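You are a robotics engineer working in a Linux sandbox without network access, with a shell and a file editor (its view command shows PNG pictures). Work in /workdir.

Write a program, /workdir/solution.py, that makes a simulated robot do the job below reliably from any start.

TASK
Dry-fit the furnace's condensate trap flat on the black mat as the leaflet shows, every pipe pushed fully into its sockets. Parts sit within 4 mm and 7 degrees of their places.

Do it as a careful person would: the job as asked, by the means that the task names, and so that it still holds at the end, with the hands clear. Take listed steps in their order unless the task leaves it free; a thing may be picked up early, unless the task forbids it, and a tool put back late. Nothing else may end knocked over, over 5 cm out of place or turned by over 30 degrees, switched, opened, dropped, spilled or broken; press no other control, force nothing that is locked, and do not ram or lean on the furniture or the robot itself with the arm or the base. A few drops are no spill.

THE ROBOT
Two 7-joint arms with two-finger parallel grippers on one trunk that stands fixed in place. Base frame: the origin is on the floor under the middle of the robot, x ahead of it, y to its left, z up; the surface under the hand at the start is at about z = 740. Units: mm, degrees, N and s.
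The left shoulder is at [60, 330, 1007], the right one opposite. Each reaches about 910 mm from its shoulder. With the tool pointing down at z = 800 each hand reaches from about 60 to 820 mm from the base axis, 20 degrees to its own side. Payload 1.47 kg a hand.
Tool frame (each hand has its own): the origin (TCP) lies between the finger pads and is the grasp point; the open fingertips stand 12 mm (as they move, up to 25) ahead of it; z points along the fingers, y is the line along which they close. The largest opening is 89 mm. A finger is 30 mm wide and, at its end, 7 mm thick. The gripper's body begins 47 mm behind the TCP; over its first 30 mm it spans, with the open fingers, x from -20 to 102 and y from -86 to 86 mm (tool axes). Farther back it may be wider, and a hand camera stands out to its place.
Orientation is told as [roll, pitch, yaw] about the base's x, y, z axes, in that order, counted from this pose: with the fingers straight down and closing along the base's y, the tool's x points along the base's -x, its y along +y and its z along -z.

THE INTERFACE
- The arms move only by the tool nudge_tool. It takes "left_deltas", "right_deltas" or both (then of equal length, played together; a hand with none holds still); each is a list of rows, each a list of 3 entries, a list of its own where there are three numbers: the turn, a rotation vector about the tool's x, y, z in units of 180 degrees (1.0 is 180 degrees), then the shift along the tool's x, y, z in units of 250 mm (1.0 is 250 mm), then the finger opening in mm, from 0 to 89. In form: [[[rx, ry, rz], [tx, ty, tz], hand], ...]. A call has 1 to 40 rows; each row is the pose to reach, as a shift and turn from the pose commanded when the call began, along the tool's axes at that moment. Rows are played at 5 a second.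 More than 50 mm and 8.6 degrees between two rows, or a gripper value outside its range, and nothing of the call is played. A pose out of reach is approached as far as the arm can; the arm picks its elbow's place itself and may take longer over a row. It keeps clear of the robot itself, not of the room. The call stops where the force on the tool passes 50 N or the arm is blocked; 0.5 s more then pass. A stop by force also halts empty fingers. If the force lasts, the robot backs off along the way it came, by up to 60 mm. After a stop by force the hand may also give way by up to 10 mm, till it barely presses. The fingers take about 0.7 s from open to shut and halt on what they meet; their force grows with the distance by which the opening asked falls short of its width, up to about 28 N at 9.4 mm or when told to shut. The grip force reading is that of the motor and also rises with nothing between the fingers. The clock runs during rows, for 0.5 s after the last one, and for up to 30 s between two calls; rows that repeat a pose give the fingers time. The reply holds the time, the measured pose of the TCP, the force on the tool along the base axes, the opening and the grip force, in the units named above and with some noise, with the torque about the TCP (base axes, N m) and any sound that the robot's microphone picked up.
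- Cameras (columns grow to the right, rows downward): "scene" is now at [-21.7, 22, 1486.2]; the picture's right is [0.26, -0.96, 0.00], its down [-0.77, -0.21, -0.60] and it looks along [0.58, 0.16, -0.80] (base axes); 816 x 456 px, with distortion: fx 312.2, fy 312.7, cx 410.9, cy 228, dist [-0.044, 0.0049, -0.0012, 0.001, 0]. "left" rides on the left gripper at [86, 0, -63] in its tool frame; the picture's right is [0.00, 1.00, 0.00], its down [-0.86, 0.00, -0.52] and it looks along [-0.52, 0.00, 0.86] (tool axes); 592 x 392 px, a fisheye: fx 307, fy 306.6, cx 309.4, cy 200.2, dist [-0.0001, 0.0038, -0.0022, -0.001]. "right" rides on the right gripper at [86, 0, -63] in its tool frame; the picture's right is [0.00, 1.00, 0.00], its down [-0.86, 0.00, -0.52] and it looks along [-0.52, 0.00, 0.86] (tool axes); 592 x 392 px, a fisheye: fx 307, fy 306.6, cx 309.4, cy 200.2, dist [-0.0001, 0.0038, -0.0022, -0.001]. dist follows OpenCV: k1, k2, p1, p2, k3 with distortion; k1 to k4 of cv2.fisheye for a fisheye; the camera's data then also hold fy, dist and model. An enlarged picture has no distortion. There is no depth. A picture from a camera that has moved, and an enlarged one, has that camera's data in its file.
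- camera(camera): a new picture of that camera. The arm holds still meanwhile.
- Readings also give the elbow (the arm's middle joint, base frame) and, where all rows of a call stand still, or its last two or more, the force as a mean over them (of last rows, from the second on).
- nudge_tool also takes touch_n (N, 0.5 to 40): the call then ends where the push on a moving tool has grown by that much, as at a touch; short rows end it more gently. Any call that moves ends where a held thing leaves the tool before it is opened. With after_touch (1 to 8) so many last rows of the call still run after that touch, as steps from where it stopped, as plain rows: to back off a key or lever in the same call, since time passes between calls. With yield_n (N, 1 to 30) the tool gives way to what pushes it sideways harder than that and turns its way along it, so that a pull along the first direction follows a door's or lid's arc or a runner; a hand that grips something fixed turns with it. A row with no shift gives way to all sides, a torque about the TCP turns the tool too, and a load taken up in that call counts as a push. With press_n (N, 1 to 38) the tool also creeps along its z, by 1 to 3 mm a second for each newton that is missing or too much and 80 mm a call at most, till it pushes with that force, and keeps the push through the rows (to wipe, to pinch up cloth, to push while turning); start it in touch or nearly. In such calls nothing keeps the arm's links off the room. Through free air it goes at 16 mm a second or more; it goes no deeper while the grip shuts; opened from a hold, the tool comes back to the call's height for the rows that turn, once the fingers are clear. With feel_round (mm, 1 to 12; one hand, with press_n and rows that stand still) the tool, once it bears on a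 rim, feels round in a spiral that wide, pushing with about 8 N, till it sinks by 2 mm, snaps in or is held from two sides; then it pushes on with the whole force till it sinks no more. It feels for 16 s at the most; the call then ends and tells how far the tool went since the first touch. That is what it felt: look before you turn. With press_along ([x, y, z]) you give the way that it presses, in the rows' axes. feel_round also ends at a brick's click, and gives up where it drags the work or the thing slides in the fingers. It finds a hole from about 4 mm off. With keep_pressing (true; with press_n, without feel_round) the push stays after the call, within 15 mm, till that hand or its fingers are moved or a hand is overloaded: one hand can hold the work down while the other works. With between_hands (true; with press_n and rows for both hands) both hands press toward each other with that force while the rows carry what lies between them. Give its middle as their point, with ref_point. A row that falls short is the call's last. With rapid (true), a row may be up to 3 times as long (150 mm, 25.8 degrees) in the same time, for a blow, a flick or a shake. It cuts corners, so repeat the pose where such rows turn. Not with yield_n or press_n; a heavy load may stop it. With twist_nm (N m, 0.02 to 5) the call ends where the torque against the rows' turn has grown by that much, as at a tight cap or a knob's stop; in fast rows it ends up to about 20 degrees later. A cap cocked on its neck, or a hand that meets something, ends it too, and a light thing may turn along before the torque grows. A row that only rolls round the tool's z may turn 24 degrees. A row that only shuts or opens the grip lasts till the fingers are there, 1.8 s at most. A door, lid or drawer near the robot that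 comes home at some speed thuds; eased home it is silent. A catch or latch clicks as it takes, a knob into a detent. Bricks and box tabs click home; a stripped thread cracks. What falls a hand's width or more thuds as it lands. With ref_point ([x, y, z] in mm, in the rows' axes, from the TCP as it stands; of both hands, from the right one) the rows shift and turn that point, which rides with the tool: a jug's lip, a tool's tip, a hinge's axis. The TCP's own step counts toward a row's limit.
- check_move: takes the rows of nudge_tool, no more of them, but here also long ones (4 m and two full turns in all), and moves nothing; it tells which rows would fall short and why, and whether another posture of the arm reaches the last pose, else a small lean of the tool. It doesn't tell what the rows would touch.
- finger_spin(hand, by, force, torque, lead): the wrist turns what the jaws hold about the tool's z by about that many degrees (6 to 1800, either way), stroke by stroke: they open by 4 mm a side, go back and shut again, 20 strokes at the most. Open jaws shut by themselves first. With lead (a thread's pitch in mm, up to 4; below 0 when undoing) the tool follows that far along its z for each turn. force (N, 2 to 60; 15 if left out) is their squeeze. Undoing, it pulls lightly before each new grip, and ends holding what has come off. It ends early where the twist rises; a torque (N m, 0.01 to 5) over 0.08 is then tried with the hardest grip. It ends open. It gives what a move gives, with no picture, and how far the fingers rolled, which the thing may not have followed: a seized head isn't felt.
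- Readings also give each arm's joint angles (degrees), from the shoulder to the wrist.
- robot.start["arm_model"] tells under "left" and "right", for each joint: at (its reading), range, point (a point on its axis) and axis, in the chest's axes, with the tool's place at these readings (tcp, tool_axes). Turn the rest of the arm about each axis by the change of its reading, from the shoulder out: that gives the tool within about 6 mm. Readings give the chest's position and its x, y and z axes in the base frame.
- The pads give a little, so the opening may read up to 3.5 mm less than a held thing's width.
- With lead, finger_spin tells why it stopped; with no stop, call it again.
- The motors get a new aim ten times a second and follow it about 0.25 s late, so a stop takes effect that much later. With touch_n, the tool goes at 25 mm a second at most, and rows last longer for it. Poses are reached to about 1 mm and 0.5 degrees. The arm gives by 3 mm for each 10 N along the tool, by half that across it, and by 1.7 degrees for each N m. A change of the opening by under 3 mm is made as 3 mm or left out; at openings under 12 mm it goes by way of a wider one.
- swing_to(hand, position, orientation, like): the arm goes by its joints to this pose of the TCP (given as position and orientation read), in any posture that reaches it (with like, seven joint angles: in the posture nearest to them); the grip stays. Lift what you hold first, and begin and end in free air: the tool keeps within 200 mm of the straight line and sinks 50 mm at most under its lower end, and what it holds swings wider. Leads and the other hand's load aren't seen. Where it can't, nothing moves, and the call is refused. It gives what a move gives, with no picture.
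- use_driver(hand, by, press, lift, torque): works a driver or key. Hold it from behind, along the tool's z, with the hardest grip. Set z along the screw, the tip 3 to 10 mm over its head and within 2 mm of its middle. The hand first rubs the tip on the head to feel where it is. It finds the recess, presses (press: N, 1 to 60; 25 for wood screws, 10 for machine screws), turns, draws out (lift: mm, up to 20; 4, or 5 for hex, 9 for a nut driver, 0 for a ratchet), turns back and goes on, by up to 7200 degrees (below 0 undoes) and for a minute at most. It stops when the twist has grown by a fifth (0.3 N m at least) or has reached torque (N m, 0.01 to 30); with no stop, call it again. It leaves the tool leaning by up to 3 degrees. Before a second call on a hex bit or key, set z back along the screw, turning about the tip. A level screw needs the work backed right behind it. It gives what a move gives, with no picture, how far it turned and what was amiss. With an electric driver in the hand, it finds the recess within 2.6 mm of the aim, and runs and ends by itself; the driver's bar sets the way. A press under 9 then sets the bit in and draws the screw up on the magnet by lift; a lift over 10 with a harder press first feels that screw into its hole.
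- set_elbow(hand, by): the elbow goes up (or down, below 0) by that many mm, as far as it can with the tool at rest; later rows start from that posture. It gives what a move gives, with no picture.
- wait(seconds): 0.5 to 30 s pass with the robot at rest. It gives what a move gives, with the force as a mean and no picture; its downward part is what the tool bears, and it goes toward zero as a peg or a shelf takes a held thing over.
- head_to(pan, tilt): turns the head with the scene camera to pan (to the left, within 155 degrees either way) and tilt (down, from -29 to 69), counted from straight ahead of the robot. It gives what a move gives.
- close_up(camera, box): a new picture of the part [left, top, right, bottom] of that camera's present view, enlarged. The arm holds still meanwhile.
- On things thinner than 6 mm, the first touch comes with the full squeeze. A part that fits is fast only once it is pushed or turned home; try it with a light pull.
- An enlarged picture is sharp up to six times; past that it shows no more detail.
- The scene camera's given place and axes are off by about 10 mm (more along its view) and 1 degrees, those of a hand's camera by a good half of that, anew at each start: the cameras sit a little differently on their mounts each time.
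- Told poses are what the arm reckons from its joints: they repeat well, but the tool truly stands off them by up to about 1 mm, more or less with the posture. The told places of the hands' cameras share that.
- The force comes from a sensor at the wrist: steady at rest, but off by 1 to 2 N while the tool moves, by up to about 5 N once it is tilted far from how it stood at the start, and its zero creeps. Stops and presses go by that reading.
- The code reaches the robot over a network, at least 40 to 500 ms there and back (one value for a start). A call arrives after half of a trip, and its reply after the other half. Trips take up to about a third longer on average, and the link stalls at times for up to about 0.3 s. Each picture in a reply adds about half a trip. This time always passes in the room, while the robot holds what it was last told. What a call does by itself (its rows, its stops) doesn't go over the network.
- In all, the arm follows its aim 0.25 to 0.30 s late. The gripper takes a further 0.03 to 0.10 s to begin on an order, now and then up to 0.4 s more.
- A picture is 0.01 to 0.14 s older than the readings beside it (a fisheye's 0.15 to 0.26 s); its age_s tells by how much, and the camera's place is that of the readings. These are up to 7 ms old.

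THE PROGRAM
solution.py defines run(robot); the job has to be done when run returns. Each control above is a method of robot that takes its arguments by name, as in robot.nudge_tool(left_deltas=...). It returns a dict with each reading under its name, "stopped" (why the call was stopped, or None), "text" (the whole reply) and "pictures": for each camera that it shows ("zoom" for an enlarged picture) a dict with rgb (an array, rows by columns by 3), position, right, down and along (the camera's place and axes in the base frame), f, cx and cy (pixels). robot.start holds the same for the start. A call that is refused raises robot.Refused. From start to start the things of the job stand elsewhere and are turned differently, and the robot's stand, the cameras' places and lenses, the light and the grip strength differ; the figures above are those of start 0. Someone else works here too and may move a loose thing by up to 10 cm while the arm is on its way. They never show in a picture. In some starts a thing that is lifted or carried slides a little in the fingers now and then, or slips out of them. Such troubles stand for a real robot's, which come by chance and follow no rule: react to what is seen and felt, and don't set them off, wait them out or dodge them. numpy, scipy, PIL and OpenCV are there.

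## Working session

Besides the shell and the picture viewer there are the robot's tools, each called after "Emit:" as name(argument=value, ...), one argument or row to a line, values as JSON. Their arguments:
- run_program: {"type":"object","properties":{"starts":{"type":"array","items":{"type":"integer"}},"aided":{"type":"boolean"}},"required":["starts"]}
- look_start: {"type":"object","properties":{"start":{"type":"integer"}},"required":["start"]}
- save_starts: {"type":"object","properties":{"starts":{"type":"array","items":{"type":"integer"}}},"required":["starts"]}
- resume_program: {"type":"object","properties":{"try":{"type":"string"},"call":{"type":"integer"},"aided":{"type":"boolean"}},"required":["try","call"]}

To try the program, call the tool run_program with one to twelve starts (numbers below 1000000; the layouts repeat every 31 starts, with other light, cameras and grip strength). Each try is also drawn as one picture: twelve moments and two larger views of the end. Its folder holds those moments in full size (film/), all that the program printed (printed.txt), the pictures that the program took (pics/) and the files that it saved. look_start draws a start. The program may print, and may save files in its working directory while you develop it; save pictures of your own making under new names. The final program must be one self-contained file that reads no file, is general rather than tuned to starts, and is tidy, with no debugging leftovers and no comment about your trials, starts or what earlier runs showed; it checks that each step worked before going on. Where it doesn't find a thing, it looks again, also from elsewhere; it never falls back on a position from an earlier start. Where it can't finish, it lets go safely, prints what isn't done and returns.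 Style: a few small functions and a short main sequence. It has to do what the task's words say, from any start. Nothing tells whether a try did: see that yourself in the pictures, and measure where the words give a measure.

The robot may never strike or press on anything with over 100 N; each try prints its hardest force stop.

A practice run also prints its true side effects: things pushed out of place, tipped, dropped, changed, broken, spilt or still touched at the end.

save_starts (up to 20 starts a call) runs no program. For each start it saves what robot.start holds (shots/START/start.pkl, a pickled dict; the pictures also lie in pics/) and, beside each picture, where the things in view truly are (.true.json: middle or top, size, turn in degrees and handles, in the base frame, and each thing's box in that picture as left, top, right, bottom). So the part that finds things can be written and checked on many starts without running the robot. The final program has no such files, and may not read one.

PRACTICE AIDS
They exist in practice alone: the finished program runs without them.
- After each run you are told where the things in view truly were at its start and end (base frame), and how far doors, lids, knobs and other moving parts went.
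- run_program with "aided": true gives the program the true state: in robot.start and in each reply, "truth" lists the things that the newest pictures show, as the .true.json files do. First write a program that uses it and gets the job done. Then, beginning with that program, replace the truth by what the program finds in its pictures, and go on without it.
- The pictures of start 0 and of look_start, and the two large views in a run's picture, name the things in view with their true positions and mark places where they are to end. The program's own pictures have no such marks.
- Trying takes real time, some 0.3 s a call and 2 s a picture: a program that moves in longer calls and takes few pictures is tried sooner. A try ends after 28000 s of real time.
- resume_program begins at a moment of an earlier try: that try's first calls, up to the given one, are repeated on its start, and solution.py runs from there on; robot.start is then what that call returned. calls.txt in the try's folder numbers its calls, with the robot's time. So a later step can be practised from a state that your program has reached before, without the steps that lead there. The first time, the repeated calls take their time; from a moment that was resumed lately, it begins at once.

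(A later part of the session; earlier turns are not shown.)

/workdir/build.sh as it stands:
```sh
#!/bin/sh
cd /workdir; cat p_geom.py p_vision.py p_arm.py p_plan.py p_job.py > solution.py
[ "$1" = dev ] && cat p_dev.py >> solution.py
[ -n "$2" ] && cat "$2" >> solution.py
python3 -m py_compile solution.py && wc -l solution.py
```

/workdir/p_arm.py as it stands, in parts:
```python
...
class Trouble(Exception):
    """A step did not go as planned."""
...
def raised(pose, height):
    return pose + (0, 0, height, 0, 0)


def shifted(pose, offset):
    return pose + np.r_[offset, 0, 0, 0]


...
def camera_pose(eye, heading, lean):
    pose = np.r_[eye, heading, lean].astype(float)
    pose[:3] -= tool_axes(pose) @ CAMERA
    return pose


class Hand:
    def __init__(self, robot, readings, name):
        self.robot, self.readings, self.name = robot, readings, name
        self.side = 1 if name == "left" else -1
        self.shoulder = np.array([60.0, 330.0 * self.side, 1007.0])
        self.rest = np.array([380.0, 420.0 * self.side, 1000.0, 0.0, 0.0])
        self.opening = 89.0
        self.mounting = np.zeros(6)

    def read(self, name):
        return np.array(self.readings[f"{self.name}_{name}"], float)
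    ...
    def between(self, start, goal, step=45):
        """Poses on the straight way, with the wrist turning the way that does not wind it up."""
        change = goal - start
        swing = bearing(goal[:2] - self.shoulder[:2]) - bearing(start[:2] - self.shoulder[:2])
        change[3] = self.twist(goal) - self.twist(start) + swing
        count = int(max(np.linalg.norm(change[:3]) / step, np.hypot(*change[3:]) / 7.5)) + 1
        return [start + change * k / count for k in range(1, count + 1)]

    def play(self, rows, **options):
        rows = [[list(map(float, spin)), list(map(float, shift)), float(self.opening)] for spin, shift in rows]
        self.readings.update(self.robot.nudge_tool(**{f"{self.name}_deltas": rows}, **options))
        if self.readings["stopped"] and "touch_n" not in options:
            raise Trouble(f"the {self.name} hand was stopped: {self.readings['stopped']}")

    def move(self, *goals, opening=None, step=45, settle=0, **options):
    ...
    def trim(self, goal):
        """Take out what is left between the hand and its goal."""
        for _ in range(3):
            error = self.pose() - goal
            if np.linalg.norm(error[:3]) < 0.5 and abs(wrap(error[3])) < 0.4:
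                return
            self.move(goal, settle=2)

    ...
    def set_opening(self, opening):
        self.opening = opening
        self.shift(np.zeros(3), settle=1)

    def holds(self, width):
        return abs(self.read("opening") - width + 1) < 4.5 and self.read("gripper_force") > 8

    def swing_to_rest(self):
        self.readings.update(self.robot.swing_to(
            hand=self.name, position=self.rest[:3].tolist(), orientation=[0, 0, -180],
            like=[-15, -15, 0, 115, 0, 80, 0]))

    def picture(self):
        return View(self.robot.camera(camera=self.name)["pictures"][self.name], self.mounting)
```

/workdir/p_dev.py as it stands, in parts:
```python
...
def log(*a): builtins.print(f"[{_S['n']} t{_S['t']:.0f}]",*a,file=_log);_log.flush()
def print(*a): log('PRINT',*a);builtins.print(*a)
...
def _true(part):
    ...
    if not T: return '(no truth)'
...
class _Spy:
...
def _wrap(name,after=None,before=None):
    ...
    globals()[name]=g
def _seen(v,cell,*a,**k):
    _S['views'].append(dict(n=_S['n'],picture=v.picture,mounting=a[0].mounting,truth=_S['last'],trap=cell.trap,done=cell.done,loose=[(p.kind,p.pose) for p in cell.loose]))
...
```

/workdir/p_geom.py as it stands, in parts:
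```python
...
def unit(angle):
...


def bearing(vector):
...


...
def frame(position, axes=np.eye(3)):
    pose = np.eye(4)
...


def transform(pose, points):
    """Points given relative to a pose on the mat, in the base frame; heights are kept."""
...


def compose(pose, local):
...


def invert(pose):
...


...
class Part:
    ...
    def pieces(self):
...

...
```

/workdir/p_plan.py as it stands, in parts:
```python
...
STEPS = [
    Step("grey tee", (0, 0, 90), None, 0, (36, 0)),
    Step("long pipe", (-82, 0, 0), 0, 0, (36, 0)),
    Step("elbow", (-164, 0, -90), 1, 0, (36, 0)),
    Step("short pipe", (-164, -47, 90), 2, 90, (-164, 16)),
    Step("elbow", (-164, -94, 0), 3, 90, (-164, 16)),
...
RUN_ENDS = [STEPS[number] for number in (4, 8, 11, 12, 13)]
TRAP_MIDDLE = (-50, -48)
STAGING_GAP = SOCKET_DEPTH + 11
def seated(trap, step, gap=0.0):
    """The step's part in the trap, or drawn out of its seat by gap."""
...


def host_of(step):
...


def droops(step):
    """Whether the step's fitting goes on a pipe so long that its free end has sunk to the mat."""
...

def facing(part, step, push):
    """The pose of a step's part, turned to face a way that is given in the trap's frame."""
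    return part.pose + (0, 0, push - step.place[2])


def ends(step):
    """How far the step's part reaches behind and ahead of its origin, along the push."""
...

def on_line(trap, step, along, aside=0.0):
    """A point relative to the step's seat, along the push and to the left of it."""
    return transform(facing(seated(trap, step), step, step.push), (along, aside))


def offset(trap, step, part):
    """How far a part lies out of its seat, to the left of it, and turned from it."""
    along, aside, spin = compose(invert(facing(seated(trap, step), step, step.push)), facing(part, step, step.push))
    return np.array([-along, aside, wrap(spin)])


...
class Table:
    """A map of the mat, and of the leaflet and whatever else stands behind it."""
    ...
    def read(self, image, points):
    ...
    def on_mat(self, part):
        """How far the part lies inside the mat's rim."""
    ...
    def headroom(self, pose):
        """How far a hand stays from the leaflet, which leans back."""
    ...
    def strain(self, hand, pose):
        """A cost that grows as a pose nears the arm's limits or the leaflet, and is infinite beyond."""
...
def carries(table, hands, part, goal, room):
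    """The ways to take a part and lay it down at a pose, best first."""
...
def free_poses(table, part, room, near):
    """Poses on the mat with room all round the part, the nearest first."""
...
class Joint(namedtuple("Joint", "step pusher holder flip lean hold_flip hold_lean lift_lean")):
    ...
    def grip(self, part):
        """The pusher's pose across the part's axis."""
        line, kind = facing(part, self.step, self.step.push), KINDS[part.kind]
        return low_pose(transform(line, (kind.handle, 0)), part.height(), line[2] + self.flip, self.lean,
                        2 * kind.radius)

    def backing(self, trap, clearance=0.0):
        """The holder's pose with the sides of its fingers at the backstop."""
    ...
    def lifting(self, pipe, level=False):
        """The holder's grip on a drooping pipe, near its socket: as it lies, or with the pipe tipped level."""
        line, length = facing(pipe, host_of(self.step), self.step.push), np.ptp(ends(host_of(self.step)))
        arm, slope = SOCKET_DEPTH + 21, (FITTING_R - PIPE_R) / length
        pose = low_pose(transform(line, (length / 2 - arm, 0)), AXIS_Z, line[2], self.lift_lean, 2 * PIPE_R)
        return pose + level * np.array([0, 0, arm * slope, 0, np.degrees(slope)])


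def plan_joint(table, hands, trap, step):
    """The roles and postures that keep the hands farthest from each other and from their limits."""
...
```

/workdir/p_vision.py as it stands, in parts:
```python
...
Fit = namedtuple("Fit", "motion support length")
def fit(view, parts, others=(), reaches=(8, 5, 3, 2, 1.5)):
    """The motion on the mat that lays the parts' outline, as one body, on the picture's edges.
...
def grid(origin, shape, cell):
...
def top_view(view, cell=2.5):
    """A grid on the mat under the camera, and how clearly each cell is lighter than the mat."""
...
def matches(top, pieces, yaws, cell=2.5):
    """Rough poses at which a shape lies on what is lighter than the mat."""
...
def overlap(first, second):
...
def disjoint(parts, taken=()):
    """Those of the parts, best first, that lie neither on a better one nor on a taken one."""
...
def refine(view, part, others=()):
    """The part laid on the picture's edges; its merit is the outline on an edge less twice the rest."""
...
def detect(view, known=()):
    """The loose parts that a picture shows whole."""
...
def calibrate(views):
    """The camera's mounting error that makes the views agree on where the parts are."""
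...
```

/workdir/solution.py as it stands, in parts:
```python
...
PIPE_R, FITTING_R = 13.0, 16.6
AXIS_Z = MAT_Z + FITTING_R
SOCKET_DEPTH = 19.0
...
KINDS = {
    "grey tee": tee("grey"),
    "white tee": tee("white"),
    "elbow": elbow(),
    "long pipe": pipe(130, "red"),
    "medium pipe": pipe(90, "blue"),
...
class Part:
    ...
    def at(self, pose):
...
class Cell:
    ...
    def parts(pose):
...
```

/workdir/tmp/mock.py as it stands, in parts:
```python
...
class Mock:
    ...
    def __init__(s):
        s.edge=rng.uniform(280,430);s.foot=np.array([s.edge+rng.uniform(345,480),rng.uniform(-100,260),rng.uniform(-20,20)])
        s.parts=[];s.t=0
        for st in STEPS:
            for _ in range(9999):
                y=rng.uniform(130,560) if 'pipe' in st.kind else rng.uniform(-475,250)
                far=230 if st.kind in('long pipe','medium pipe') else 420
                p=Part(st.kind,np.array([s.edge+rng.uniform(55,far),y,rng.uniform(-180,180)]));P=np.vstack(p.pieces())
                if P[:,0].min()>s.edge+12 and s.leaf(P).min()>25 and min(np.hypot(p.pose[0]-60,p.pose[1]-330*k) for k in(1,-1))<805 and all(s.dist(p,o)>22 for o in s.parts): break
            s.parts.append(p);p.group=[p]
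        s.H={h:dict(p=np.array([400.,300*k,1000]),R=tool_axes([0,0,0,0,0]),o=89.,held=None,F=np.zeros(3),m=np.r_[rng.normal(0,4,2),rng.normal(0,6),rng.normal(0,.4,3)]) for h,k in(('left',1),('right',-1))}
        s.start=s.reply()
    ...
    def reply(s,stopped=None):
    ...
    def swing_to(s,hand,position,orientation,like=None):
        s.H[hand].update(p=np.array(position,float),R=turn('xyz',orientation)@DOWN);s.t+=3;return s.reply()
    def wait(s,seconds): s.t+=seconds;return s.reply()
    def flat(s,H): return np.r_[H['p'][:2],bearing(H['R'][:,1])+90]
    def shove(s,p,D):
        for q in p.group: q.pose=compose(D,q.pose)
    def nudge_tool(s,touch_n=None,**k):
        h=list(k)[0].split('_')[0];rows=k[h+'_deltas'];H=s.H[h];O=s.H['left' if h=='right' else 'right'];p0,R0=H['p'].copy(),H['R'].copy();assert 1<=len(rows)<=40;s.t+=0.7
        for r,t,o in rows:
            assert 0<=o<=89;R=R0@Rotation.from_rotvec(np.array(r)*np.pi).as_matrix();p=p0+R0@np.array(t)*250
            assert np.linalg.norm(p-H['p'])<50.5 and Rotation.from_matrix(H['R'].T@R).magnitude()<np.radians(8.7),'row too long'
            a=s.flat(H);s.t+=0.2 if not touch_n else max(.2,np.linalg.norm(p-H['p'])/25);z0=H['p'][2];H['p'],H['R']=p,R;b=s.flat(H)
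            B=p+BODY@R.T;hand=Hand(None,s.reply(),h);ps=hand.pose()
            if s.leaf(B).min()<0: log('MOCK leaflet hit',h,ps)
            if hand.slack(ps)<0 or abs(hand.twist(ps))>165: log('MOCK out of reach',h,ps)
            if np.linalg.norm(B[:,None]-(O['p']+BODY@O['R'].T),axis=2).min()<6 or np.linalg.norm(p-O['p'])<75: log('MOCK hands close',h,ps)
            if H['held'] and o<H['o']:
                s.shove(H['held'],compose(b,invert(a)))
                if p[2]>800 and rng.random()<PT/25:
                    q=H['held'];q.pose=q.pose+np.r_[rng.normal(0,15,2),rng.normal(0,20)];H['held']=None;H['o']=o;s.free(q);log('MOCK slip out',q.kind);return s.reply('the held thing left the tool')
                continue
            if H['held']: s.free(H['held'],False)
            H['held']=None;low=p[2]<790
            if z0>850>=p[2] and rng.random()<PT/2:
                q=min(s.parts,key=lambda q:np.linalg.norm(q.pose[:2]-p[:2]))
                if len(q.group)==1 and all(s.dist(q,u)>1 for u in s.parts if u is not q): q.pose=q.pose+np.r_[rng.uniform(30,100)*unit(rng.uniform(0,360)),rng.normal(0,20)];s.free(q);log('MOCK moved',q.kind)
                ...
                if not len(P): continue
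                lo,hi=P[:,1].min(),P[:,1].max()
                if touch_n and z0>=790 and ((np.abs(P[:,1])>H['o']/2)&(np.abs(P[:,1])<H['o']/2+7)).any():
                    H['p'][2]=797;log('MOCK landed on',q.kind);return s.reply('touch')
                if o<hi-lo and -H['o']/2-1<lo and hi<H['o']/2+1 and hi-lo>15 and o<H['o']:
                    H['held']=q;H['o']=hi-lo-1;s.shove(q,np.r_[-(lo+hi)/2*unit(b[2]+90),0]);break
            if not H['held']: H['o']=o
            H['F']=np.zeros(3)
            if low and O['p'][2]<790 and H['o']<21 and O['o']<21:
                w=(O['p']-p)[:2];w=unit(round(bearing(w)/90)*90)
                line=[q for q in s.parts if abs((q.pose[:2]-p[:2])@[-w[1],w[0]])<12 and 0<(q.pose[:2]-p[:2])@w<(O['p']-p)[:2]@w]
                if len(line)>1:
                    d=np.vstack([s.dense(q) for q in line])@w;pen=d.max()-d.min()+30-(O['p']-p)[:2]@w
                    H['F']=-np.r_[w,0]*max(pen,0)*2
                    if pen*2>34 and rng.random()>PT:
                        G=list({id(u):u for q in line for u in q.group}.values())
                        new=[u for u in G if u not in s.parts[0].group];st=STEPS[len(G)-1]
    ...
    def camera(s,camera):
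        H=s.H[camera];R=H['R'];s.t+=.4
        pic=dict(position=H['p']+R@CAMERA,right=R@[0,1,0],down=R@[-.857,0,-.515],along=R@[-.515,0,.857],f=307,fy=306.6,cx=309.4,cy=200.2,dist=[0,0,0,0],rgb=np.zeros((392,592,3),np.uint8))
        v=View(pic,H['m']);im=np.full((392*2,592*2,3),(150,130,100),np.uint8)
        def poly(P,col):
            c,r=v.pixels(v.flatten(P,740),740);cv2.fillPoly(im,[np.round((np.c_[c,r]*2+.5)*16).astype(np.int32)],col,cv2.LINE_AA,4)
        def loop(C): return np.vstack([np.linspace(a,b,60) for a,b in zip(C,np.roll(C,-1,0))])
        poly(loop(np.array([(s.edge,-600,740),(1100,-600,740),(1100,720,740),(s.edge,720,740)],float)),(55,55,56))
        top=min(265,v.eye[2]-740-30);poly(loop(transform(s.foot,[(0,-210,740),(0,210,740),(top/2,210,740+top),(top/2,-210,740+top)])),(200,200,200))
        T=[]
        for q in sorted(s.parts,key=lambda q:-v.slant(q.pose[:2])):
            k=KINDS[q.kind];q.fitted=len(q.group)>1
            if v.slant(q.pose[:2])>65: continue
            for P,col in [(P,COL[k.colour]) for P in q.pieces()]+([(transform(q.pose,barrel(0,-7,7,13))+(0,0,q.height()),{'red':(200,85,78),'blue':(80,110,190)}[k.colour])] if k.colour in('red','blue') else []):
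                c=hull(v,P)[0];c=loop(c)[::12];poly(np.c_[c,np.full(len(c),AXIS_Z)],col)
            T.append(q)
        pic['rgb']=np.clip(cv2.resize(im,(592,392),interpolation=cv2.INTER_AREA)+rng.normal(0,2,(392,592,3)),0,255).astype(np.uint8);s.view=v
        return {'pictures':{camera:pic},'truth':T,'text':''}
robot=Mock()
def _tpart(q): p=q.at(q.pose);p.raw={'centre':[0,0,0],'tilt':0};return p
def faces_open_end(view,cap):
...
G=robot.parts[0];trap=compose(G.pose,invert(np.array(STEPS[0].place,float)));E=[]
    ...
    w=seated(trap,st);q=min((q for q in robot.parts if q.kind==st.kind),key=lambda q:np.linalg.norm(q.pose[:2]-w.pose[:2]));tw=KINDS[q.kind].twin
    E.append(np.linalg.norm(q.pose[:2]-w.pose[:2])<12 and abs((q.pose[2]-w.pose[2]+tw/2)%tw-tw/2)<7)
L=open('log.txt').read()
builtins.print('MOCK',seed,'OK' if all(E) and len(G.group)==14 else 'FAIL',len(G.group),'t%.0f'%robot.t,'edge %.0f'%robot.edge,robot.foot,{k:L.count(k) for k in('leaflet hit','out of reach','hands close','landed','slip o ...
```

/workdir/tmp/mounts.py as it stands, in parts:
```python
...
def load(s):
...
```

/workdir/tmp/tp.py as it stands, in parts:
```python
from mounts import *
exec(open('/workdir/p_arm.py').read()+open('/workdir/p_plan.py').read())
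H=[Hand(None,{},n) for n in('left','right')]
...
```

```bash
cd /workdir && cat > p_job.py <<'EOF'
# ---------------------------------------------------------------- moving about and looking

LIFT = 45.0
CLEAR_Z = 812.0
CLOSE_UP, OVERVIEW = 180.0, 340.0
SURVEY = [((580, 430, 1120), 90, -20), ((580, 230, 1120), 90, -20), ((560, 280, 1080), 0, -15),
          ((580, 370, 1080), -90, -12), ((580, 90, 1120), -90, -20)]


class Cell:
    """The robot's hands, and what is known of the table, the loose parts and the trap."""

    def __init__(self, robot):
        readings = dict(robot.start)
        self.hands = [Hand(robot, readings, name) for name in ("left", "right")]
        self.table = None
        self.trap = None
        self.loose = []
        self.laid = {}  # the part of each step, once it lies in its seat or in front of it
        self.todo = list(STEPS)

    def home(self):
        """Where the trap is built: as near as leaves room for the first elbow at the mat's edge."""
        return np.array([max(self.table.near_edge + 220, 520), 45, 0])

    def partner(self, hand):
        return self.hands[hand is self.hands[0]]

    def others(self, part):
        return [other for other in [*self.laid.values(), *self.loose] if other is not part]

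    def note(self, views):
        """Bring the list of loose parts up to date with these pictures."""
        laid = list(self.laid.values())
        kept = disjoint([part for part in self.loose if not any(view.holds(part, 30) for view in views)], laid)
        seen = [part for view in views for part in detect(view, laid) if self.table.on_mat(part) > 0]
        self.loose = kept + disjoint(seen, laid + kept)

    def forget(self, step):
        """Take a step, and those that build on it, as not done."""
        self.laid.pop(step, None)
        self.todo = [other for other in STEPS if other == step or other in self.todo]
        for other in STEPS:
            if host_of(other) == step:
                self.forget(other)


def rise(hand):
    if hand.pose()[2] < CLEAR_Z - 6:
        hand.move(raised(hand.pose(), CLEAR_Z - hand.pose()[2]), step=25)


def travel(cell, hand, goal, **options):
    """Go to a pose above the parts, round the leaflet if it is in the way."""
    rise(hand)
    start = hand.pose()
    for limit in (np.inf, *range(800, 399, -50)):
        route = [start, *(np.r_[min(pose[0], limit), pose[1:]] for pose in (start, goal)), goal]
        if all(cell.table.headroom(pose) > 4 for pose in hand.between(*route[1:3], 20)[:-1]):
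            break
    stops = [pose for before, pose in zip(route, route[1:]) if not np.array_equal(before, pose)]
    hand.move(*stops or [goal], **options)


def beside(cell, hand, pose):
    """A pose to this hand's side of another, where it can turn without touching the other hand."""
    poses = [pose + (back, 120 * hand.side, 30, 0, 0) for back in (0, -40)]
    return min(poses, key=lambda pose: cell.table.strain(hand, pose))


def withdraw(cell, hand):
    rise(hand)
    if np.linalg.norm(hand.read("position") - cell.partner(hand).read("position")) < 340:
        hand.move(beside(cell, hand, hand.pose()))


def park(cell, hand):
    if np.linalg.norm(hand.read("position") - hand.rest[:3]) > 20:
        withdraw(cell, hand)
        travel(cell, hand, hand.rest)


def lower(hand, pose):
    """Come down on a pose from above, slowly enough to stop at anything in the way."""
    hand.move(pose, touch_n=12)
    if hand.read("position")[2] - pose[2] > 4:
        raise Trouble(f"the {hand.name} hand met something on its way down")
    hand.trim(pose)


def look(cell, hand, spot, heading, height=CLOSE_UP, aside=25.0, swings=range(-165, 181, 15)):
    """A picture of a spot, from the camera's heading or the nearest to it that the arm can manage."""
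    poses = [(abs(swing) / 3 + extra, camera_pose(np.r_[spot + aside * unit(heading + swing), AXIS_Z + height],
                                                  heading + swing, lean))
             for swing in swings for lean, extra in ((-15, 0), (-5, 10), (-25, 10))]
    cost, pose = min(((cost + cell.table.strain(hand, pose), pose) for cost, pose in poses), key=lambda way: way[0])
    if np.isinf(cost):
        raise Trouble(f"the {hand.name} hand cannot get a view")
    park(cell, cell.partner(hand))
    travel(cell, hand, pose, settle=5, opening=89)
    return hand.picture()


def overview(hand):
    views = []
    for (x, y, z), heading, lean in SURVEY:
        hand.move(camera_pose((x, y * hand.side, z), heading * hand.side, lean), settle=5, opening=89)
        views.append(hand.picture())
    hand.move(hand.rest)
    return views


def survey(cell):
    """Map the table and the parts, and find how each hand's camera sits."""
    views = {hand: overview(hand) for hand in cell.hands}
    for hand in cell.hands:
        hand.mounting = calibrate(views[hand])
    every = [view for own in views.values() for view in own]
    cell.table = Table(every)
    cell.note(every)
    for hand in cell.hands:
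        mark = min(cell.loose, key=lambda part: np.linalg.norm(part.pose[:2] - (500, 250 * hand.side)))
        views[hand] += [look(cell, hand, mark.pose[:2], heading) for heading in (90, 0, -90)]
        hand.mounting = calibrate(views[hand])


def search(cell):
    """Look over the whole mat again."""
    for hand in cell.hands:
        park(cell, hand)
    cell.note([view for hand in cell.hands for view in overview(hand)])


def examine(cell, hand, part, heading):
    """The part as it lies now, seen from close by."""
    for height in (CLOSE_UP, OVERVIEW, CLOSE_UP, OVERVIEW, CLOSE_UP):
        cell.note([look(cell, hand, part.pose[:2], heading, height)])
        same = [(np.linalg.norm(other.pose[:2] - part.pose[:2]), other) for other in cell.loose if other.kind == part.kind]
        distance, nearest = min(same, key=lambda entry: entry[0], default=(np.inf, None))
        if distance < 40 and height == CLOSE_UP:
            return orient_cap(cell, hand, nearest) if part.kind == "cap" else nearest
        if height == OVERVIEW:
            if distance > 250:
                break
            part = nearest
    raise Trouble(f"the {part.kind} is not where it was")


def orient_cap(cell, hand, cap):
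    """The cap's outline is much the same either way round, so look into one of its ends."""
    view = look(cell, hand, cap.pose[:2], cap.pose[2], 160, aside=125, swings=(0, 180, 20, -20, 160, 200))
    seen = refine(view, cap, cell.others(cap))
    mouth_faces_camera = (view.eye[:2] - cap.pose[:2]) @ unit(cap.pose[2]) < 0
    if faces_open_end(view, seen) != mouth_faces_camera:
        cap.pose[2] += 180
    return cap


# ---------------------------------------------------------------- fetching

def grasp(hand, width):
    hand.source = hand.pose()
    hand.set_opening(width - 12)
    if not hand.holds(width):
        raise Trouble(f"the {hand.name} hand did not get a grip")


def release(hand):
    hand.set_opening(min(hand.read("opening") + 13, 89))


def carry(cell, part, goal, way):
    hand = way.hand
    park(cell, cell.partner(hand))
    travel(cell, hand, raised(way.pick, LIFT), opening=min(way.width + 12, 89))
    lower(hand, way.pick)
    grasp(hand, way.width)
    hand.move(raised(way.pick, LIFT), step=20)
    travel(cell, hand, raised(way.place, LIFT), step=35)
    lower(hand, raised(way.place, 0.5))
    if not hand.holds(way.width):
        raise Trouble(f"the {part.kind} slipped out")
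    part.pose = goal.copy()
    release(hand)
    hand.move(raised(way.place, LIFT), step=25)


def route(cell, part, goals):
    """The next pose to lay the part at, and how: at a goal if possible, else on the way to one."""
    table, room = cell.table, cell.table.room(cell.others(part))
    for goal in goals:
        for way in carries(table, cell.hands, part, goal, room)[:1]:
            return goal, way, True
    for goal in goals[:1]:
        for stop in islice(free_poses(table, part, room, (part.pose[:2] + 2 * goal[:2]) / 3), 300):
            if carries(table, cell.hands, part.at(stop), goal, room):
                for way in carries(table, cell.hands, part, stop, room)[:1]:
                    return stop, way, False
    raise Trouble(f"no way to move the {part.kind}")


def bring(cell, part, goals):
    """Lay the part at one of these poses."""
    for _ in range(3):
        _, way, _ = route(cell, part, goals)
        part = examine(cell, way.hand, part, way.pick[3])
        pose, way, arrived = route(cell, part, goals)
        carry(cell, part, pose, way)
        if arrived:
            return part
    raise Trouble(f"the {part.kind} did not get to its place")


def lane(trap, step):
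    """Points that cover the space which a step needs for its part and the fingers."""
    rear = ends(step)[0] - STAGING_GAP - 30
    front = np.subtract(step.backstop, step.place[:2]) @ unit(step.push) + 55
    points = grid(np.array([rear, -55]), (int((front - rear) / 5), 23), 5).reshape(-1, 2)
    return transform(line_of(seated(trap, step), step), points)


def in_the_way(cell, step):
    points = lane(cell.trap, step)
    return [part for part in cell.loose if cell.table.room([part])(points) < 2]


def set_aside(cell, part):
    """Lay a part where none of the steps needs the space."""
    lanes = np.vstack([lane(cell.trap, step) for step in STEPS])
    room = cell.table.room(cell.others(part))
    poses = (pose for pose in free_poses(cell.table, part, room, part.pose[:2])
             if np.linalg.norm(lanes - pose[:2], axis=1).min() > 75)
    bring(cell, part, list(islice(poses, 20)))


def stage(cell, step, gap):
    """Clear the step's lane and lay its part there, this far in front of its seat."""
    goal = seated(cell.trap, step, gap).pose
    for _ in range(8):
        blocking = in_the_way(cell, step)
        stock = [part for part in cell.loose if part.kind == step.kind]
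        if not stock:
            raise Trouble(f"the {step.kind} is not to be seen")
        part = min(stock, key=lambda part: (part not in blocking, np.linalg.norm(part.pose[:2] - goal[:2])))
        blocking = [other for other in blocking if other is not part]
        if not blocking:
            return bring(cell, part, [goal])
        set_aside(cell, blocking[0])
    raise Trouble(f"no room for the {step.kind}")


# ---------------------------------------------------------------- measuring the trap

def joined(cell, trap):
    """The parts that have been joined, as they would lie in a true trap at this pose."""
    return [seated(trap, step) for step, part in cell.laid.items() if part.fitted]


def move_trap(cell, motion):
    cell.trap = compose(motion, cell.trap)
    cell.laid = {step: part.at(compose(motion, part.pose)) for step, part in cell.laid.items()}


def find_trap(cell, view):
    """Find the joined parts anywhere in a picture; if they are not there, or the tee is alone, begin anew."""
    shape = [piece for part in joined(cell, np.zeros(3)) for piece in part.pieces()]
    fits = [(fit(view, joined(cell, pose)), pose) for pose in matches(top_view(view), shape, np.arange(0, 360, 6))]
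    best, pose = max(fits, key=lambda entry: entry[0].support * entry[0].length, default=(Fit(None, 0, 0), None))
    if best.support > 0.7 and len(joined(cell, pose)) > 1:
        move_trap(cell, compose(compose(best.motion, pose), invert(cell.trap)))
    else:
        cell.forget(STEPS[0])


def locate(cell, view, step):
    """A step's part in a picture, sought along the line on which it leaves its host."""
    host, others = host_of(step), [part for other, part in cell.laid.items() if other != step]
    drift = cell.laid[host].pose - seated(cell.trap, host).pose if host else np.zeros(3)
    enclosed = any(host_of(other) == step and part.fitted for other, part in cell.laid.items())
    gaps = (0,) if host is None or enclosed and "pipe" in step.kind else range(0, 43, 7)
    return max((refine(view, seated(cell.trap + drift * (1, 1, 0), step, gap), others) for gap in gaps),
               key=lambda part: part.merit)


def measure(cell, hand, spot, heading, height=CLOSE_UP, aside=25.0):
    """Find the trap as a whole, and then each of its parts that is in view."""
    view = look(cell, hand, spot, heading, height, aside)
    whole = fit(view, joined(cell, cell.trap), [part for part in cell.laid.values() if not part.fitted],
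                (12, 8, 5, 3, 2, 1.5))
    if whole.support < 0.5:
        find_trap(cell, look(cell, hand, transform(cell.trap, TRAP_MIDDLE), heading, OVERVIEW))
        raise Trouble("the trap was not where it had been")
    move_trap(cell, whole.motion)
    for step in [step for step in STEPS if step in cell.laid and view.holds(cell.laid[step], 38)]:
        part = cell.laid[step] = locate(cell, view, step)
        if part.merit < 0 or (np.abs(offset(cell.trap, step, part)) > (48, 20, 15)).any():
            cell.forget(step)
            raise Trouble(f"the {step.kind} was not where it had been")
        part.fitted = offset(cell.trap, step, part)[0] < SOCKET_DEPTH - 4
    cell.note([view])


def measure_joint(cell, joint):
    """Measure with the pusher's camera; how far the step's part is out of its seat, aside and turned."""
    step = joint.step
    rear, front = ends(step) + (-STAGING_GAP, 55)
    measure(cell, joint.pusher, on_line(cell.trap, step, (rear + front) / 2), cell.trap[2] + step.push + joint.flip,
            max(CLOSE_UP, 1.1 * (front - rear)))
    return offset(cell.trap, step, cell.laid[step])


def measure_hold(cell, joint):
    """The holder's poses at the backstop and on the pipe, as its own camera sees the trap."""
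    step = joint.step
    spot = transform(cell.trap, step.backstop) - 45 * unit(cell.trap[2] + step.push)
    measure(cell, joint.holder, spot, cell.trap[2] + step.push + joint.hold_flip)
    return cell.trap, cell.laid[host_of(step)]


def crooked(cell):
    """Look at the whole trap from above; whether a part is more than a little off its place."""
    measure(cell, cell.hands[0], transform(cell.trap, TRAP_MIDDLE), 0, 300, 55)
    offsets = np.array([offset(cell.trap, step, part) for step, part in cell.laid.items()])
    return np.hypot(*offsets.T[:2]).max() > 2.5 or np.abs(offsets[:, 2]).max() > 4.5


# ---------------------------------------------------------------- joining

PUSH_N = 4.0
ENTERED_GAP = 8.0
WIGGLES = [(0, 0), (1.5, 0), (-1.5, 0), (0, 1.5), (3, 0), (-3, 0)]


def come_in(cell, hand, pose, opening):
    """Come down on a pose next to the other hand, from this hand's own side."""
    travel(cell, hand, beside(cell, hand, raised(pose, LIFT)), opening=opening)
    hand.move(raised(pose, LIFT), settle=2)
    lower(hand, pose)


def back_up(cell, joint, trap):
    """Set the holder's fingers against the far end of the run; they stand apart at the tee's open socket."""
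    come_in(cell, joint.holder, joint.backing(trap, 9), 14 if joint.step.backstop == STEPS[0].backstop else 0)
    joint.holder.move(joint.backing(trap), step=3, settle=2)
    joint.holder.trim(joint.backing(trap))


def lift_pipe(cell, joint, pipe):
    come_in(cell, joint.holder, joint.lifting(pipe), 2 * PIPE_R + 12)
    grasp(joint.holder, 2 * PIPE_R)
    joint.holder.move(joint.lifting(pipe, level=True), settle=2)
    joint.holder.trim(joint.lifting(pipe, level=True))


def aim(cell, joint, gap, aside=0.0, up=0.0):
    """The pusher's pose that holds its part at the socket's height, this far in front of the seat."""
    part = cell.laid[joint.step]
    pose = joint.grip(part.at(seated(cell.trap, joint.step, gap).pose))
    return raised(shifted(pose, aside * unit(cell.trap[2] + joint.step.push + 90)), AXIS_Z - part.height() + up)


def enter(cell, joint):
    """Bring the pipe's end into the socket, trying a little to each side if it meets the rim."""
    step, pusher = joint.step, joint.pusher
    host, way = host_of(step), unit(cell.trap[2] + step.push)
    mouth = on_line(cell.trap, step, ends(step)[1] - SOCKET_DEPTH)
    seen = transform(compose(cell.laid[host].pose, invert(seated(cell.trap, host).pose)), mouth)
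    astray = (seen - mouth) @ unit(bearing(way) + 90)
    for aside, up in WIGGLES:
        start, goal = (aim(cell, joint, gap, astray + aside, up) for gap in (STAGING_GAP - 3, ENTERED_GAP))
        pusher.move(start, step=4, settle=2)
        pusher.trim(start)
        pusher.move(goal, step=1.5, settle=1, touch_n=PUSH_N)
        if (goal - pusher.pose())[:2] @ way < 4:
            return
    pusher.move(start, step=4)
    raise Trouble(f"the {step.kind} caught on the rim")


def slide_in(cell, joint, held_trap, held_pipe):
    """Grip the step's part and slide it to the stop, while the other hand backs the trap."""
    step, pusher, holder, part = joint.step, joint.pusher, joint.holder, cell.laid[joint.step]
    width = 2 * KINDS[step.kind].radius
    travel(cell, pusher, raised(joint.grip(part), LIFT), opening=width + 12)
    lower(pusher, joint.grip(part))
    grasp(pusher, width)
    if droops(step) and not part.fitted:
        lift_pipe(cell, joint, held_pipe)
        enter(cell, joint)
        release(holder)
        withdraw(cell, holder)
    back_up(cell, joint, held_trap)
    if not droops(step) and not part.fitted:
        enter(cell, joint)
    pusher.move(aim(cell, joint, -4), step=1.5, settle=2, touch_n=PUSH_N)
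    release(pusher)
    cell.laid[step] = seated(cell.trap, step)
    holder.move(joint.backing(held_trap, 9), step=5)
    park(cell, holder)


def lay_first(cell, step):
    """Lay the grey tee where the trap is to be built."""
    cell.trap = cell.home()
    tee = examine(cell, cell.hands[0], stage(cell, step, 0), 90)
    if (np.abs(offset(cell.trap, step, tee)) > (6, 8, 3)).any():
        raise Trouble("the grey tee did not stay where it was laid")
    cell.loose.remove(tee)
    cell.trap = compose(tee.pose, invert(np.array(step.place, float)))
    cell.laid[step] = seated(cell.trap, step)


def join(cell, step):
    """Fit a step's part, or push it home again, and see that it sits."""
    joint = plan_joint(cell.table, cell.hands, cell.trap, step)
    if step not in cell.laid:
        cell.laid[step] = stage(cell, step, STAGING_GAP)
        cell.loose.remove(cell.laid[step])
    for _ in range(3):
        held_trap, held_pipe = measure_hold(cell, joint)
        measure_joint(cell, joint)
        slide_in(cell, joint, held_trap, held_pipe)
        out, _, spin = measure_joint(cell, joint)
        if out < 2 and abs(spin) < 4.5:
            return
    raise Trouble(f"the {step.kind} does not go fully home")


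def let_go(cell):
    """Put back whatever is carried, open both hands and take them away."""
    for hand in cell.hands:
        if hand.read("gripper_force") > 8 and hand.read("opening") > 20:
            if hand.pose()[2] > hand.source[2] + 8:
                travel(cell, hand, raised(hand.source, LIFT), step=35)
                hand.move(hand.source, touch_n=6)
            release(hand)
    for hand in cell.hands:
        park(cell, hand)


def build(cell):
    """Do the leaflet's steps in order; then push all the runs together again while the trap is crooked."""
    setbacks = rounds = 0
    while True:
        try:
            while cell.todo:
                step = cell.todo[0]
                (join if host_of(step) else lay_first)(cell, step)
                cell.todo.remove(step)
            if not crooked(cell):
                return
            rounds += 1
            cell.todo = list(RUN_ENDS)
        except Trouble:
            setbacks += 1
            if setbacks > 3:
                raise
            let_go(cell)
            search(cell)
        if rounds > 2:
            raise Trouble("not every part sits true")


def run(robot):
    cell = Cell(robot)
    try:
        for hand in cell.hands:
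            hand.swing_to_rest()
        survey(cell)
        build(cell)
    except (Trouble, robot.Refused) as trouble:
        print(f"Not done: {trouble}. Parts that are not fitted: {len(STEPS) - len(cell.laid)}.")
    let_go(cell)
EOF
python3 - <<'EOF'
import re
p=open('/workdir/p_plan.py').read()
p=p.replace('''def facing(part, step, push):
    """The pose of a step's part, turned to face a way that is given in the trap's frame."""
    return part.pose + (0, 0, push - step.place[2])
''','''def line_of(part, step):
    """The pose of a step's part, turned to face the way that it is pushed."""
    return part.pose + (0, 0, step.push - step.place[2])
''')
p=p.replace('''def on_line(trap, step, along, aside=0.0):
    """A point relative to the step's seat, along the push and to the left of it."""
    return transform(facing(seated(trap, step), step, step.push), (along, aside))
''','''def on_line(trap, step, along):
    """The point that lies this far ahead of the step's seat."""
    return transform(line_of(seated(trap, step), step), (along, 0))
''')
p=p.replace("compose(invert(facing(seated(trap, step), step, step.push)), facing(part, step, step.push))","compose(invert(line_of(seated(trap, step), step)), line_of(part, step))")
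p=p.replace("facing(part, self.step, self.step.push), KINDS","line_of(part, self.step), KINDS")
p=p.replace("facing(pipe, host_of(self.step), self.step.push), np.ptp","line_of(pipe, host_of(self.step)), np.ptp")
open('/workdir/p_plan.py','w').write(p)
a=open('/workdir/p_arm.py').read()
a=a.replace('''        self.mounting = np.zeros(6)
''','''        self.mounting = np.zeros(6)
        self.source = None  # where it last took hold of a part
''')
a=a.replace('''**options)
        if "touch_n" not in options and np''','''**options)
            if self.readings["stopped"]:
                break
        if "touch_n" not in options and np''')
open('/workdir/p_arm.py','w').write(a)
EOF
grep -n "facing" p_*.py; python3 - <<'EOF'
import pickle
V=pickle.load(open('/workdir/runs/012_start4/views.pkl','rb'))
print(V[-1]['truth'][:2])
EOF
cat runs/012_start4/printed.txt | head -20; ls runs/012_start4
```

```text
[{'name': 'grey trap tee', 'centre': [571.0, 55.0, 757.0], 'size': [53.0, 72.0, 33.0], 'yaw': 91.0, 'tilt': 0, 'foot_top_z': [740.0, 773.0]}, {'name': 'long drain pipe', 'centre': [477.0, 45.0, 755.0], 'size': [26.0, 26.0, 130.0], 'yaw': -90.0, 'tilt': 89, 'foot_top_z': [740.0, 770.0]}]
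Not done: 13 parts are not fitted; the long pipe did not stay in its place.
calls.txt
film
film.png
log.txt
pics
printed.txt
solution.py
trace.txt
views.pkl
```

```bash
cd /workdir && python3 - <<'EOF'
s=open('p_dev.py').read()
i=s.index('def _seen(')
s=s[:i]+'''def _errors(T,steps,trap):
    """true offsets (out, aside, spin) of the steps' parts from the best rigid fit, and the worst in the grey tee's frame"""
    got={}
    for st in steps:
        w=seated(trap,st);C=[p for p in T if p.kind==st.kind and np.linalg.norm(p.pose[:2]-w.pose[:2])<45]
        if C:
            t=min(C,key=lambda t:np.linalg.norm(t.pose[:2]-w.pose[:2]));tw=KINDS[st.kind].twin
            t.pose[2]=w.pose[2]+(t.pose[2]-w.pose[2]+tw/2)%tw-tw/2;got[st]=t
    if not got: return 'no truth'
    near={st:t for st,t in got.items() if offset(trap,st,t)[0]<12} or got
    f=lambda tr:np.concatenate([offset(tr,st,t)*(1,1,0.3) for st,t in near.items()])
    best=least_squares(f,trap).x
    out=' '.join('%d:%.1f,%.1f,%.0f'%(STEPS.index(st),*offset(best,st,t))+('z%d'%t.raw['centre'][2] if 'pipe' in st.kind or t.raw['centre'][2]!=757 else '') for st,t in got.items())
    w=max(np.hypot(*offset(best,st,t)[:2]) for st,t in near.items())
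    g=''
    if STEPS[0] in got:
        tg=compose(got[STEPS[0]].pose,invert(np.array(STEPS[0].place,float)));g=' G-frame %.1f'%max(np.hypot(*offset(tg,st,t)[:2]) for st,t in near.items())
    return f'worst {w:.1f}{g} frame err {trap-best} | {out}'
def _seen(v,cell,*a,**k):
    _S['views'].append(dict(n=_S['n'],picture=v.picture,mounting=a[0].mounting,truth=_S['last'],trap=cell.trap,laid=[(STEPS.index(s),p.pose,p.fitted) for s,p in cell.laid.items()],loose=[(p.kind,p.pose) for p in cell.loose]))
    _S['view']=v
def _measured(r,c,h,*a):
    v=_S['view'];st=[s for s in STEPS if s in c.laid and v.holds(c.laid[s],38)]
    log('  measure',h.name[0],'trap',c.trap,'|',' '.join('%d:%.1f,%.1f,%.1f'%(STEPS.index(s),*offset(c.trap,s,c.laid[s]))+('(s%.2f)'%c.laid[s].support if c.laid[s].support<0.85 else '') for s in st))
    if _S['last']: log('     TRUE',_errors([p for p in map(_tpart,_S['last']) if p],[s for s in STEPS if s in c.laid],c.trap))
_wrap('look',_seen)
_wrap('survey',lambda r,c:log('survey edge',c.table.near_edge,len(c.loose),'parts',[h.mounting for h in c.hands]))
_wrap('examine',lambda p,c,h,*a:log(' examine',h.name[0],p.kind,p.pose,'s%.2f'%p.support,_true(p)))
_wrap('carry',None,lambda c,p,g,w:log(' carry',w.hand.name[0],p.kind,'w',w.width,w.pick,'->',w.place))
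_wrap('join',None,lambda c,s:log('STEP',STEPS.index(s),s.kind))
_wrap('lay_first',None,lambda c,s:log('STEP 0'))
_wrap('search',lambda r,c:log(' found',len(c.loose),'loose',len(c.laid),'laid'),lambda c,*a:log('SEARCH',a))
_wrap('plan_joint',lambda j,*a:log(' joint',j.pusher.name[0],j[3:]))
_wrap('measure',_measured)
_wrap('crooked',lambda r,c:log('INSPECT crooked',r))
for _n in('enter','slide_in','stage','back_up','lift_pipe','find_trap'): _wrap(_n,(lambda n:lambda r,c,j,*a:log(' ',n,'ok'))(_n))
_run=run
def run(robot):
    try: _run(_Spy(robot))
    except Exception: log(traceback.format_exc());raise
    finally: pickle.dump(_S['views'],open('views.pkl','wb'));log('END')
'''
open('p_dev.py','w').write(s)
m=open('tmp/mock.py').read()
i=m.index("            if low and O['p'][2]<790 and H['o']<21");j=m.index("        return s.reply()\n    def free")
m=m[:i]+m[j:]
m=m.replace("s.parts.append(p);p.group=[p]","s.parts.append(p);p.group=[p];p.inside=False")
m=m.replace("q.fitted=len(q.group)>1","q.fitted=any(overlap(q,u) for u in s.parts if u is not q)")
m=m.replace("s.shove(H['held'],compose(b,invert(a)))","s.shove(H['held'],compose(b,invert(a)));s.stop(H['held'],O)")
m=m.replace("    def nudge_tool(","""    def stop(s,q,O):
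        if O['p'][2]>790 or q is O['held'] or q is s.parts[0] or 'long' in q.kind and O['o']>20 or 'medium' in q.kind and O['o']>20: return
        trap=compose(s.parts[0].pose,invert(np.array(STEPS[0].place,float)))
        for st in STEPS:
            if st.kind==q.kind:
                o=offset(trap,st,q)
                if -8<o[0]<0 and abs(o[1])<5: q.pose=q.pose+np.r_[o[0]*unit(trap[2]+st.push),0]
    def nudge_tool(""")
m=m.replace("<12 and abs(","<3 and abs(").replace("'OK' if all(E) and len(G.group)==14 else 'FAIL',len(G.group)","'OK' if all(E) else 'FAIL',sum(E)")
m=m.replace("p.raw={'centre':[0,0,0],'tilt':0}","p.raw={'centre':[0,0,757],'tilt':0}")
m=m.replace("np.linalg.norm(p-O['p'])<75","np.linalg.norm(p-O['p'])<72")
open('tmp/mock.py','w').write(m)
EOF
./build.sh dev && cd tmp && export OMP_NUM_THREADS=1 && time (python3 mock.py 1 & python3 mock.py 2; wait); cut -c1-220 mock/1/log.txt | head -60
```

```text
1298 solution.py
MOCK 2 OK 14 t1152 edge 319 [704.5 193.1 -16.3] {'leaflet hit': 37, ' carry': 16}
MOCK 1 OK 14 t1150 edge 357 [830.1 -48.1  17.9] {' carry': 17}
[37 t85] survey edge 357.5 14 parts [array([ 1.4, -2.6,  5.2, -0.1,  0.3,  0.5]), array([ 1.5, -3.6, -9. ,  0.7, -0. , -0.3])]
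[37 t85] STEP 0
[40 t94]  examine l elbow [608.2  71.3 298.7] s1.00 err[-0.  0. -0.] z757 tilt0
[40 t94]  carry l elbow w 52 [616.5  64.5 764.8 208.7   0. ] -> [725.8 193.2 764.8 208.7   0. ]
[50 t112]  examine l adapter [489.   82.2 119.3] s0.99 err[ 0. -0.  0.] z757 tilt0
[50 t112]  carry l adapter w 33 [489.   82.2 767.  299.3   0. ] -> [447.5 200.  767.  299.2   0. ]
[61 t131]  examine r barb [550.6 -16.   81.1] s1.00 err[-0. -0.  0.] z757 tilt0
[61 t131]  carry r barb w 33 [550.6 -16.  767.  261.1   0. ] -> [ 687.5 -190.   767.   261.2    0. ]
[71 t150]  examine r grey tee [ 566.3 -248.9  118. ] s1.00 err[ 0. -0.  0.] z757 tilt0
[71 t150]  carry r grey tee w 52.6 [ 561.7 -240.4  764.7   28.     0. ] -> [577.5  54.7 764.7   0.    0. ]
[79 t164]   stage ok
[82 t171]  examine l grey tee [577.5  45.   90. ] s1.00 err[0.  0.  0.1] z757 tilt0
[82 t171] STEP 1 long pipe
[82 t171]  joint r (180, 8, 0, 0, 0)
[84 t176]  examine l long pipe [508.  305.9   9.9] s1.00 err[-0. -0.  0.] z757 tilt0
[84 t176]  carry l long pipe w 26 [508.  305.9 767.5   9.9   0. ] -> [465.5  44.9 767.5   0.    0. ]
[92 t189]   stage ok
[94 t192]   measure l trap [577.5  45.    0. ] | 0:0.0,-0.0,0.0
[94 t192]      TRUE worst 0.0 G-frame 0.0 frame err [ 0.  -0.   0.1] | 0:-0.0,0.0,0 1:30.0,-0.1,0z757
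[97 t201]   measure r trap [577.4  45.   -0. ] | 0:-0.0,0.0,-0.0 1:29.9,-0.1,0.0
[97 t201]      TRUE worst 0.0 G-frame 0.0 frame err [-0.1 -0.  -0. ] | 0:0.0,0.0,0 1:30.0,-0.1,0z757
[104 t215]   back_up ok
[106 t220]   enter ok
[112 t230]   slide_in ok
[115 t234]   measure r trap [577.5  45.   -0.1] | 0:0.0,-0.0,0.0 1:-0.1,-0.0,-0.0
[115 t234]      TRUE worst 0.0 G-frame 0.0 frame err [-0.  0. -0.] | 0:-0.0,-0.0,0 1:0.0,0.0,-0z757
[115 t234] STEP 2 elbow
[115 t234]  joint r (180, 16, 0, 0, 18)
[118 t244]  examine l elbow [717.6 199.7 298.7] s1.00 err[-0. -0. -0.] z757 tilt0
[118 t244]  carry l elbow w 52 [725.9 192.9 764.8 388.7   0. ] -> [387.5  35.2 764.8  -0.1   0. ]
[126 t261]   stage ok
[128 t264]   measure l trap [577.5  45.   -0. ] | 0:-0.0,0.0,0.0
[128 t264]      TRUE worst 0.0 G-frame 0.0 frame err [-0. -0.  0.] | 0:-0.0,-0.0,0 1:0.0,0.0,-0z757 2:30.0,-0.2,0
[131 t274]   measure r trap [577.4  45.   -0.1] | 1:-0.2,0.0,0.0 2:29.9,-0.2,-0.0
[131 t274]      TRUE worst 0.0 G-frame 0.0 frame err [-0.1 -0.  -0. ] | 0:-0.0,-0.0,0 1:0.0,0.0,-0z757 2:30.0,-0.2,0
[139 t288]   lift_pipe ok
[141 t293]   enter ok
[148 t304]   back_up ok
[154 t314]   slide_in ok
[157 t318]   measure r trap [577.4  45.   -0. ] | 1:-0.0,0.0,0.0 2:-0.1,0.0,-0.1
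[157 t318]      TRUE worst 0.0 G-frame 0.0 frame err [-0.1 -0.   0. ] | 0:0.0,0.0,0 1:-0.0,-0.0,0z757 2:0.0,0.0,-0
[157 t318] STEP 3 short pipe
[157 t318]  joint r (180, 16, 0, 9, 0)
[160 t327]  examine l short pipe [627.  311.8   8.8] s1.00 err[ 0. -0.  0.] z757 tilt0
[160 t327]  carry l short pipe w 26 [627.  311.8 767.5   8.8   0. ] -> [413.4 -31.9 767.5 270.    0. ]
[168 t342]   stage ok
[170 t348]   measure l trap [577.5  45.   -0. ] | 1:-0.0,-0.0,-0.0 2:-0.0,0.0,-0.1 3:29.9,-0.0,-0.1
[170 t348]      TRUE worst 0.0 G-frame 0.0 frame err [0. 0. 0.] | 0:0.0,0.0,0 1:-0.0,-0.0,0z757 2:0.0,0.0,-0 3:30.0,-0.0,-0z757
[173 t356]   measure r trap [577.5  44.9  -0. ] | 1:-0.0,0.0,-0.1 2:0.0,-0.0,-0.1 3:30.0,-0.0,-0.0
[173 t356]      TRUE worst 0.0 G-frame 0.0 frame err [ 0. -0. -0.] | 0:0.0,0.0,0 1:-0.0,-0.0,0z757 2:0.0,0.0,-0 3:30.0,-0.0,-0z757
[180 t371]   back_up ok
[182 t376]   enter ok
[188 t387]   slide_in ok
[191 t391]   measure r trap [577.5  44.9  -0. ] | 1:-0.0,-0.0,0.0 2:-0.0,0.0,-0.1 3:-0.0,-0.0,-0.0
[191 t391]      TRUE worst 0.0 G-frame 0.0 frame err [-0. -0.  0.] | 0:-0.0,0.0,0 1:-0.0,0.0,0z757 2:-0.0,0.0,-0 3:0.0,0.0,-0z757
[191 t391] STEP 4 elbow
[191 t391]  joint r (180, 16, 0, 9, 0)
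[193 t395]  examine r elbow [ 558.9 -377.8  253.2] s0.99 err[ 0.  0. -0.] z757 tilt0
[193 t395]  carry r elbow w 52 [ 559.9 -388.5  764.8  343.2    0. ] -> [423.4 -75.  764.8  90.    0. ]
[201 t410]   stage ok
real	1m24.224s
user	2m42.992s
sys	0m1.113s
```

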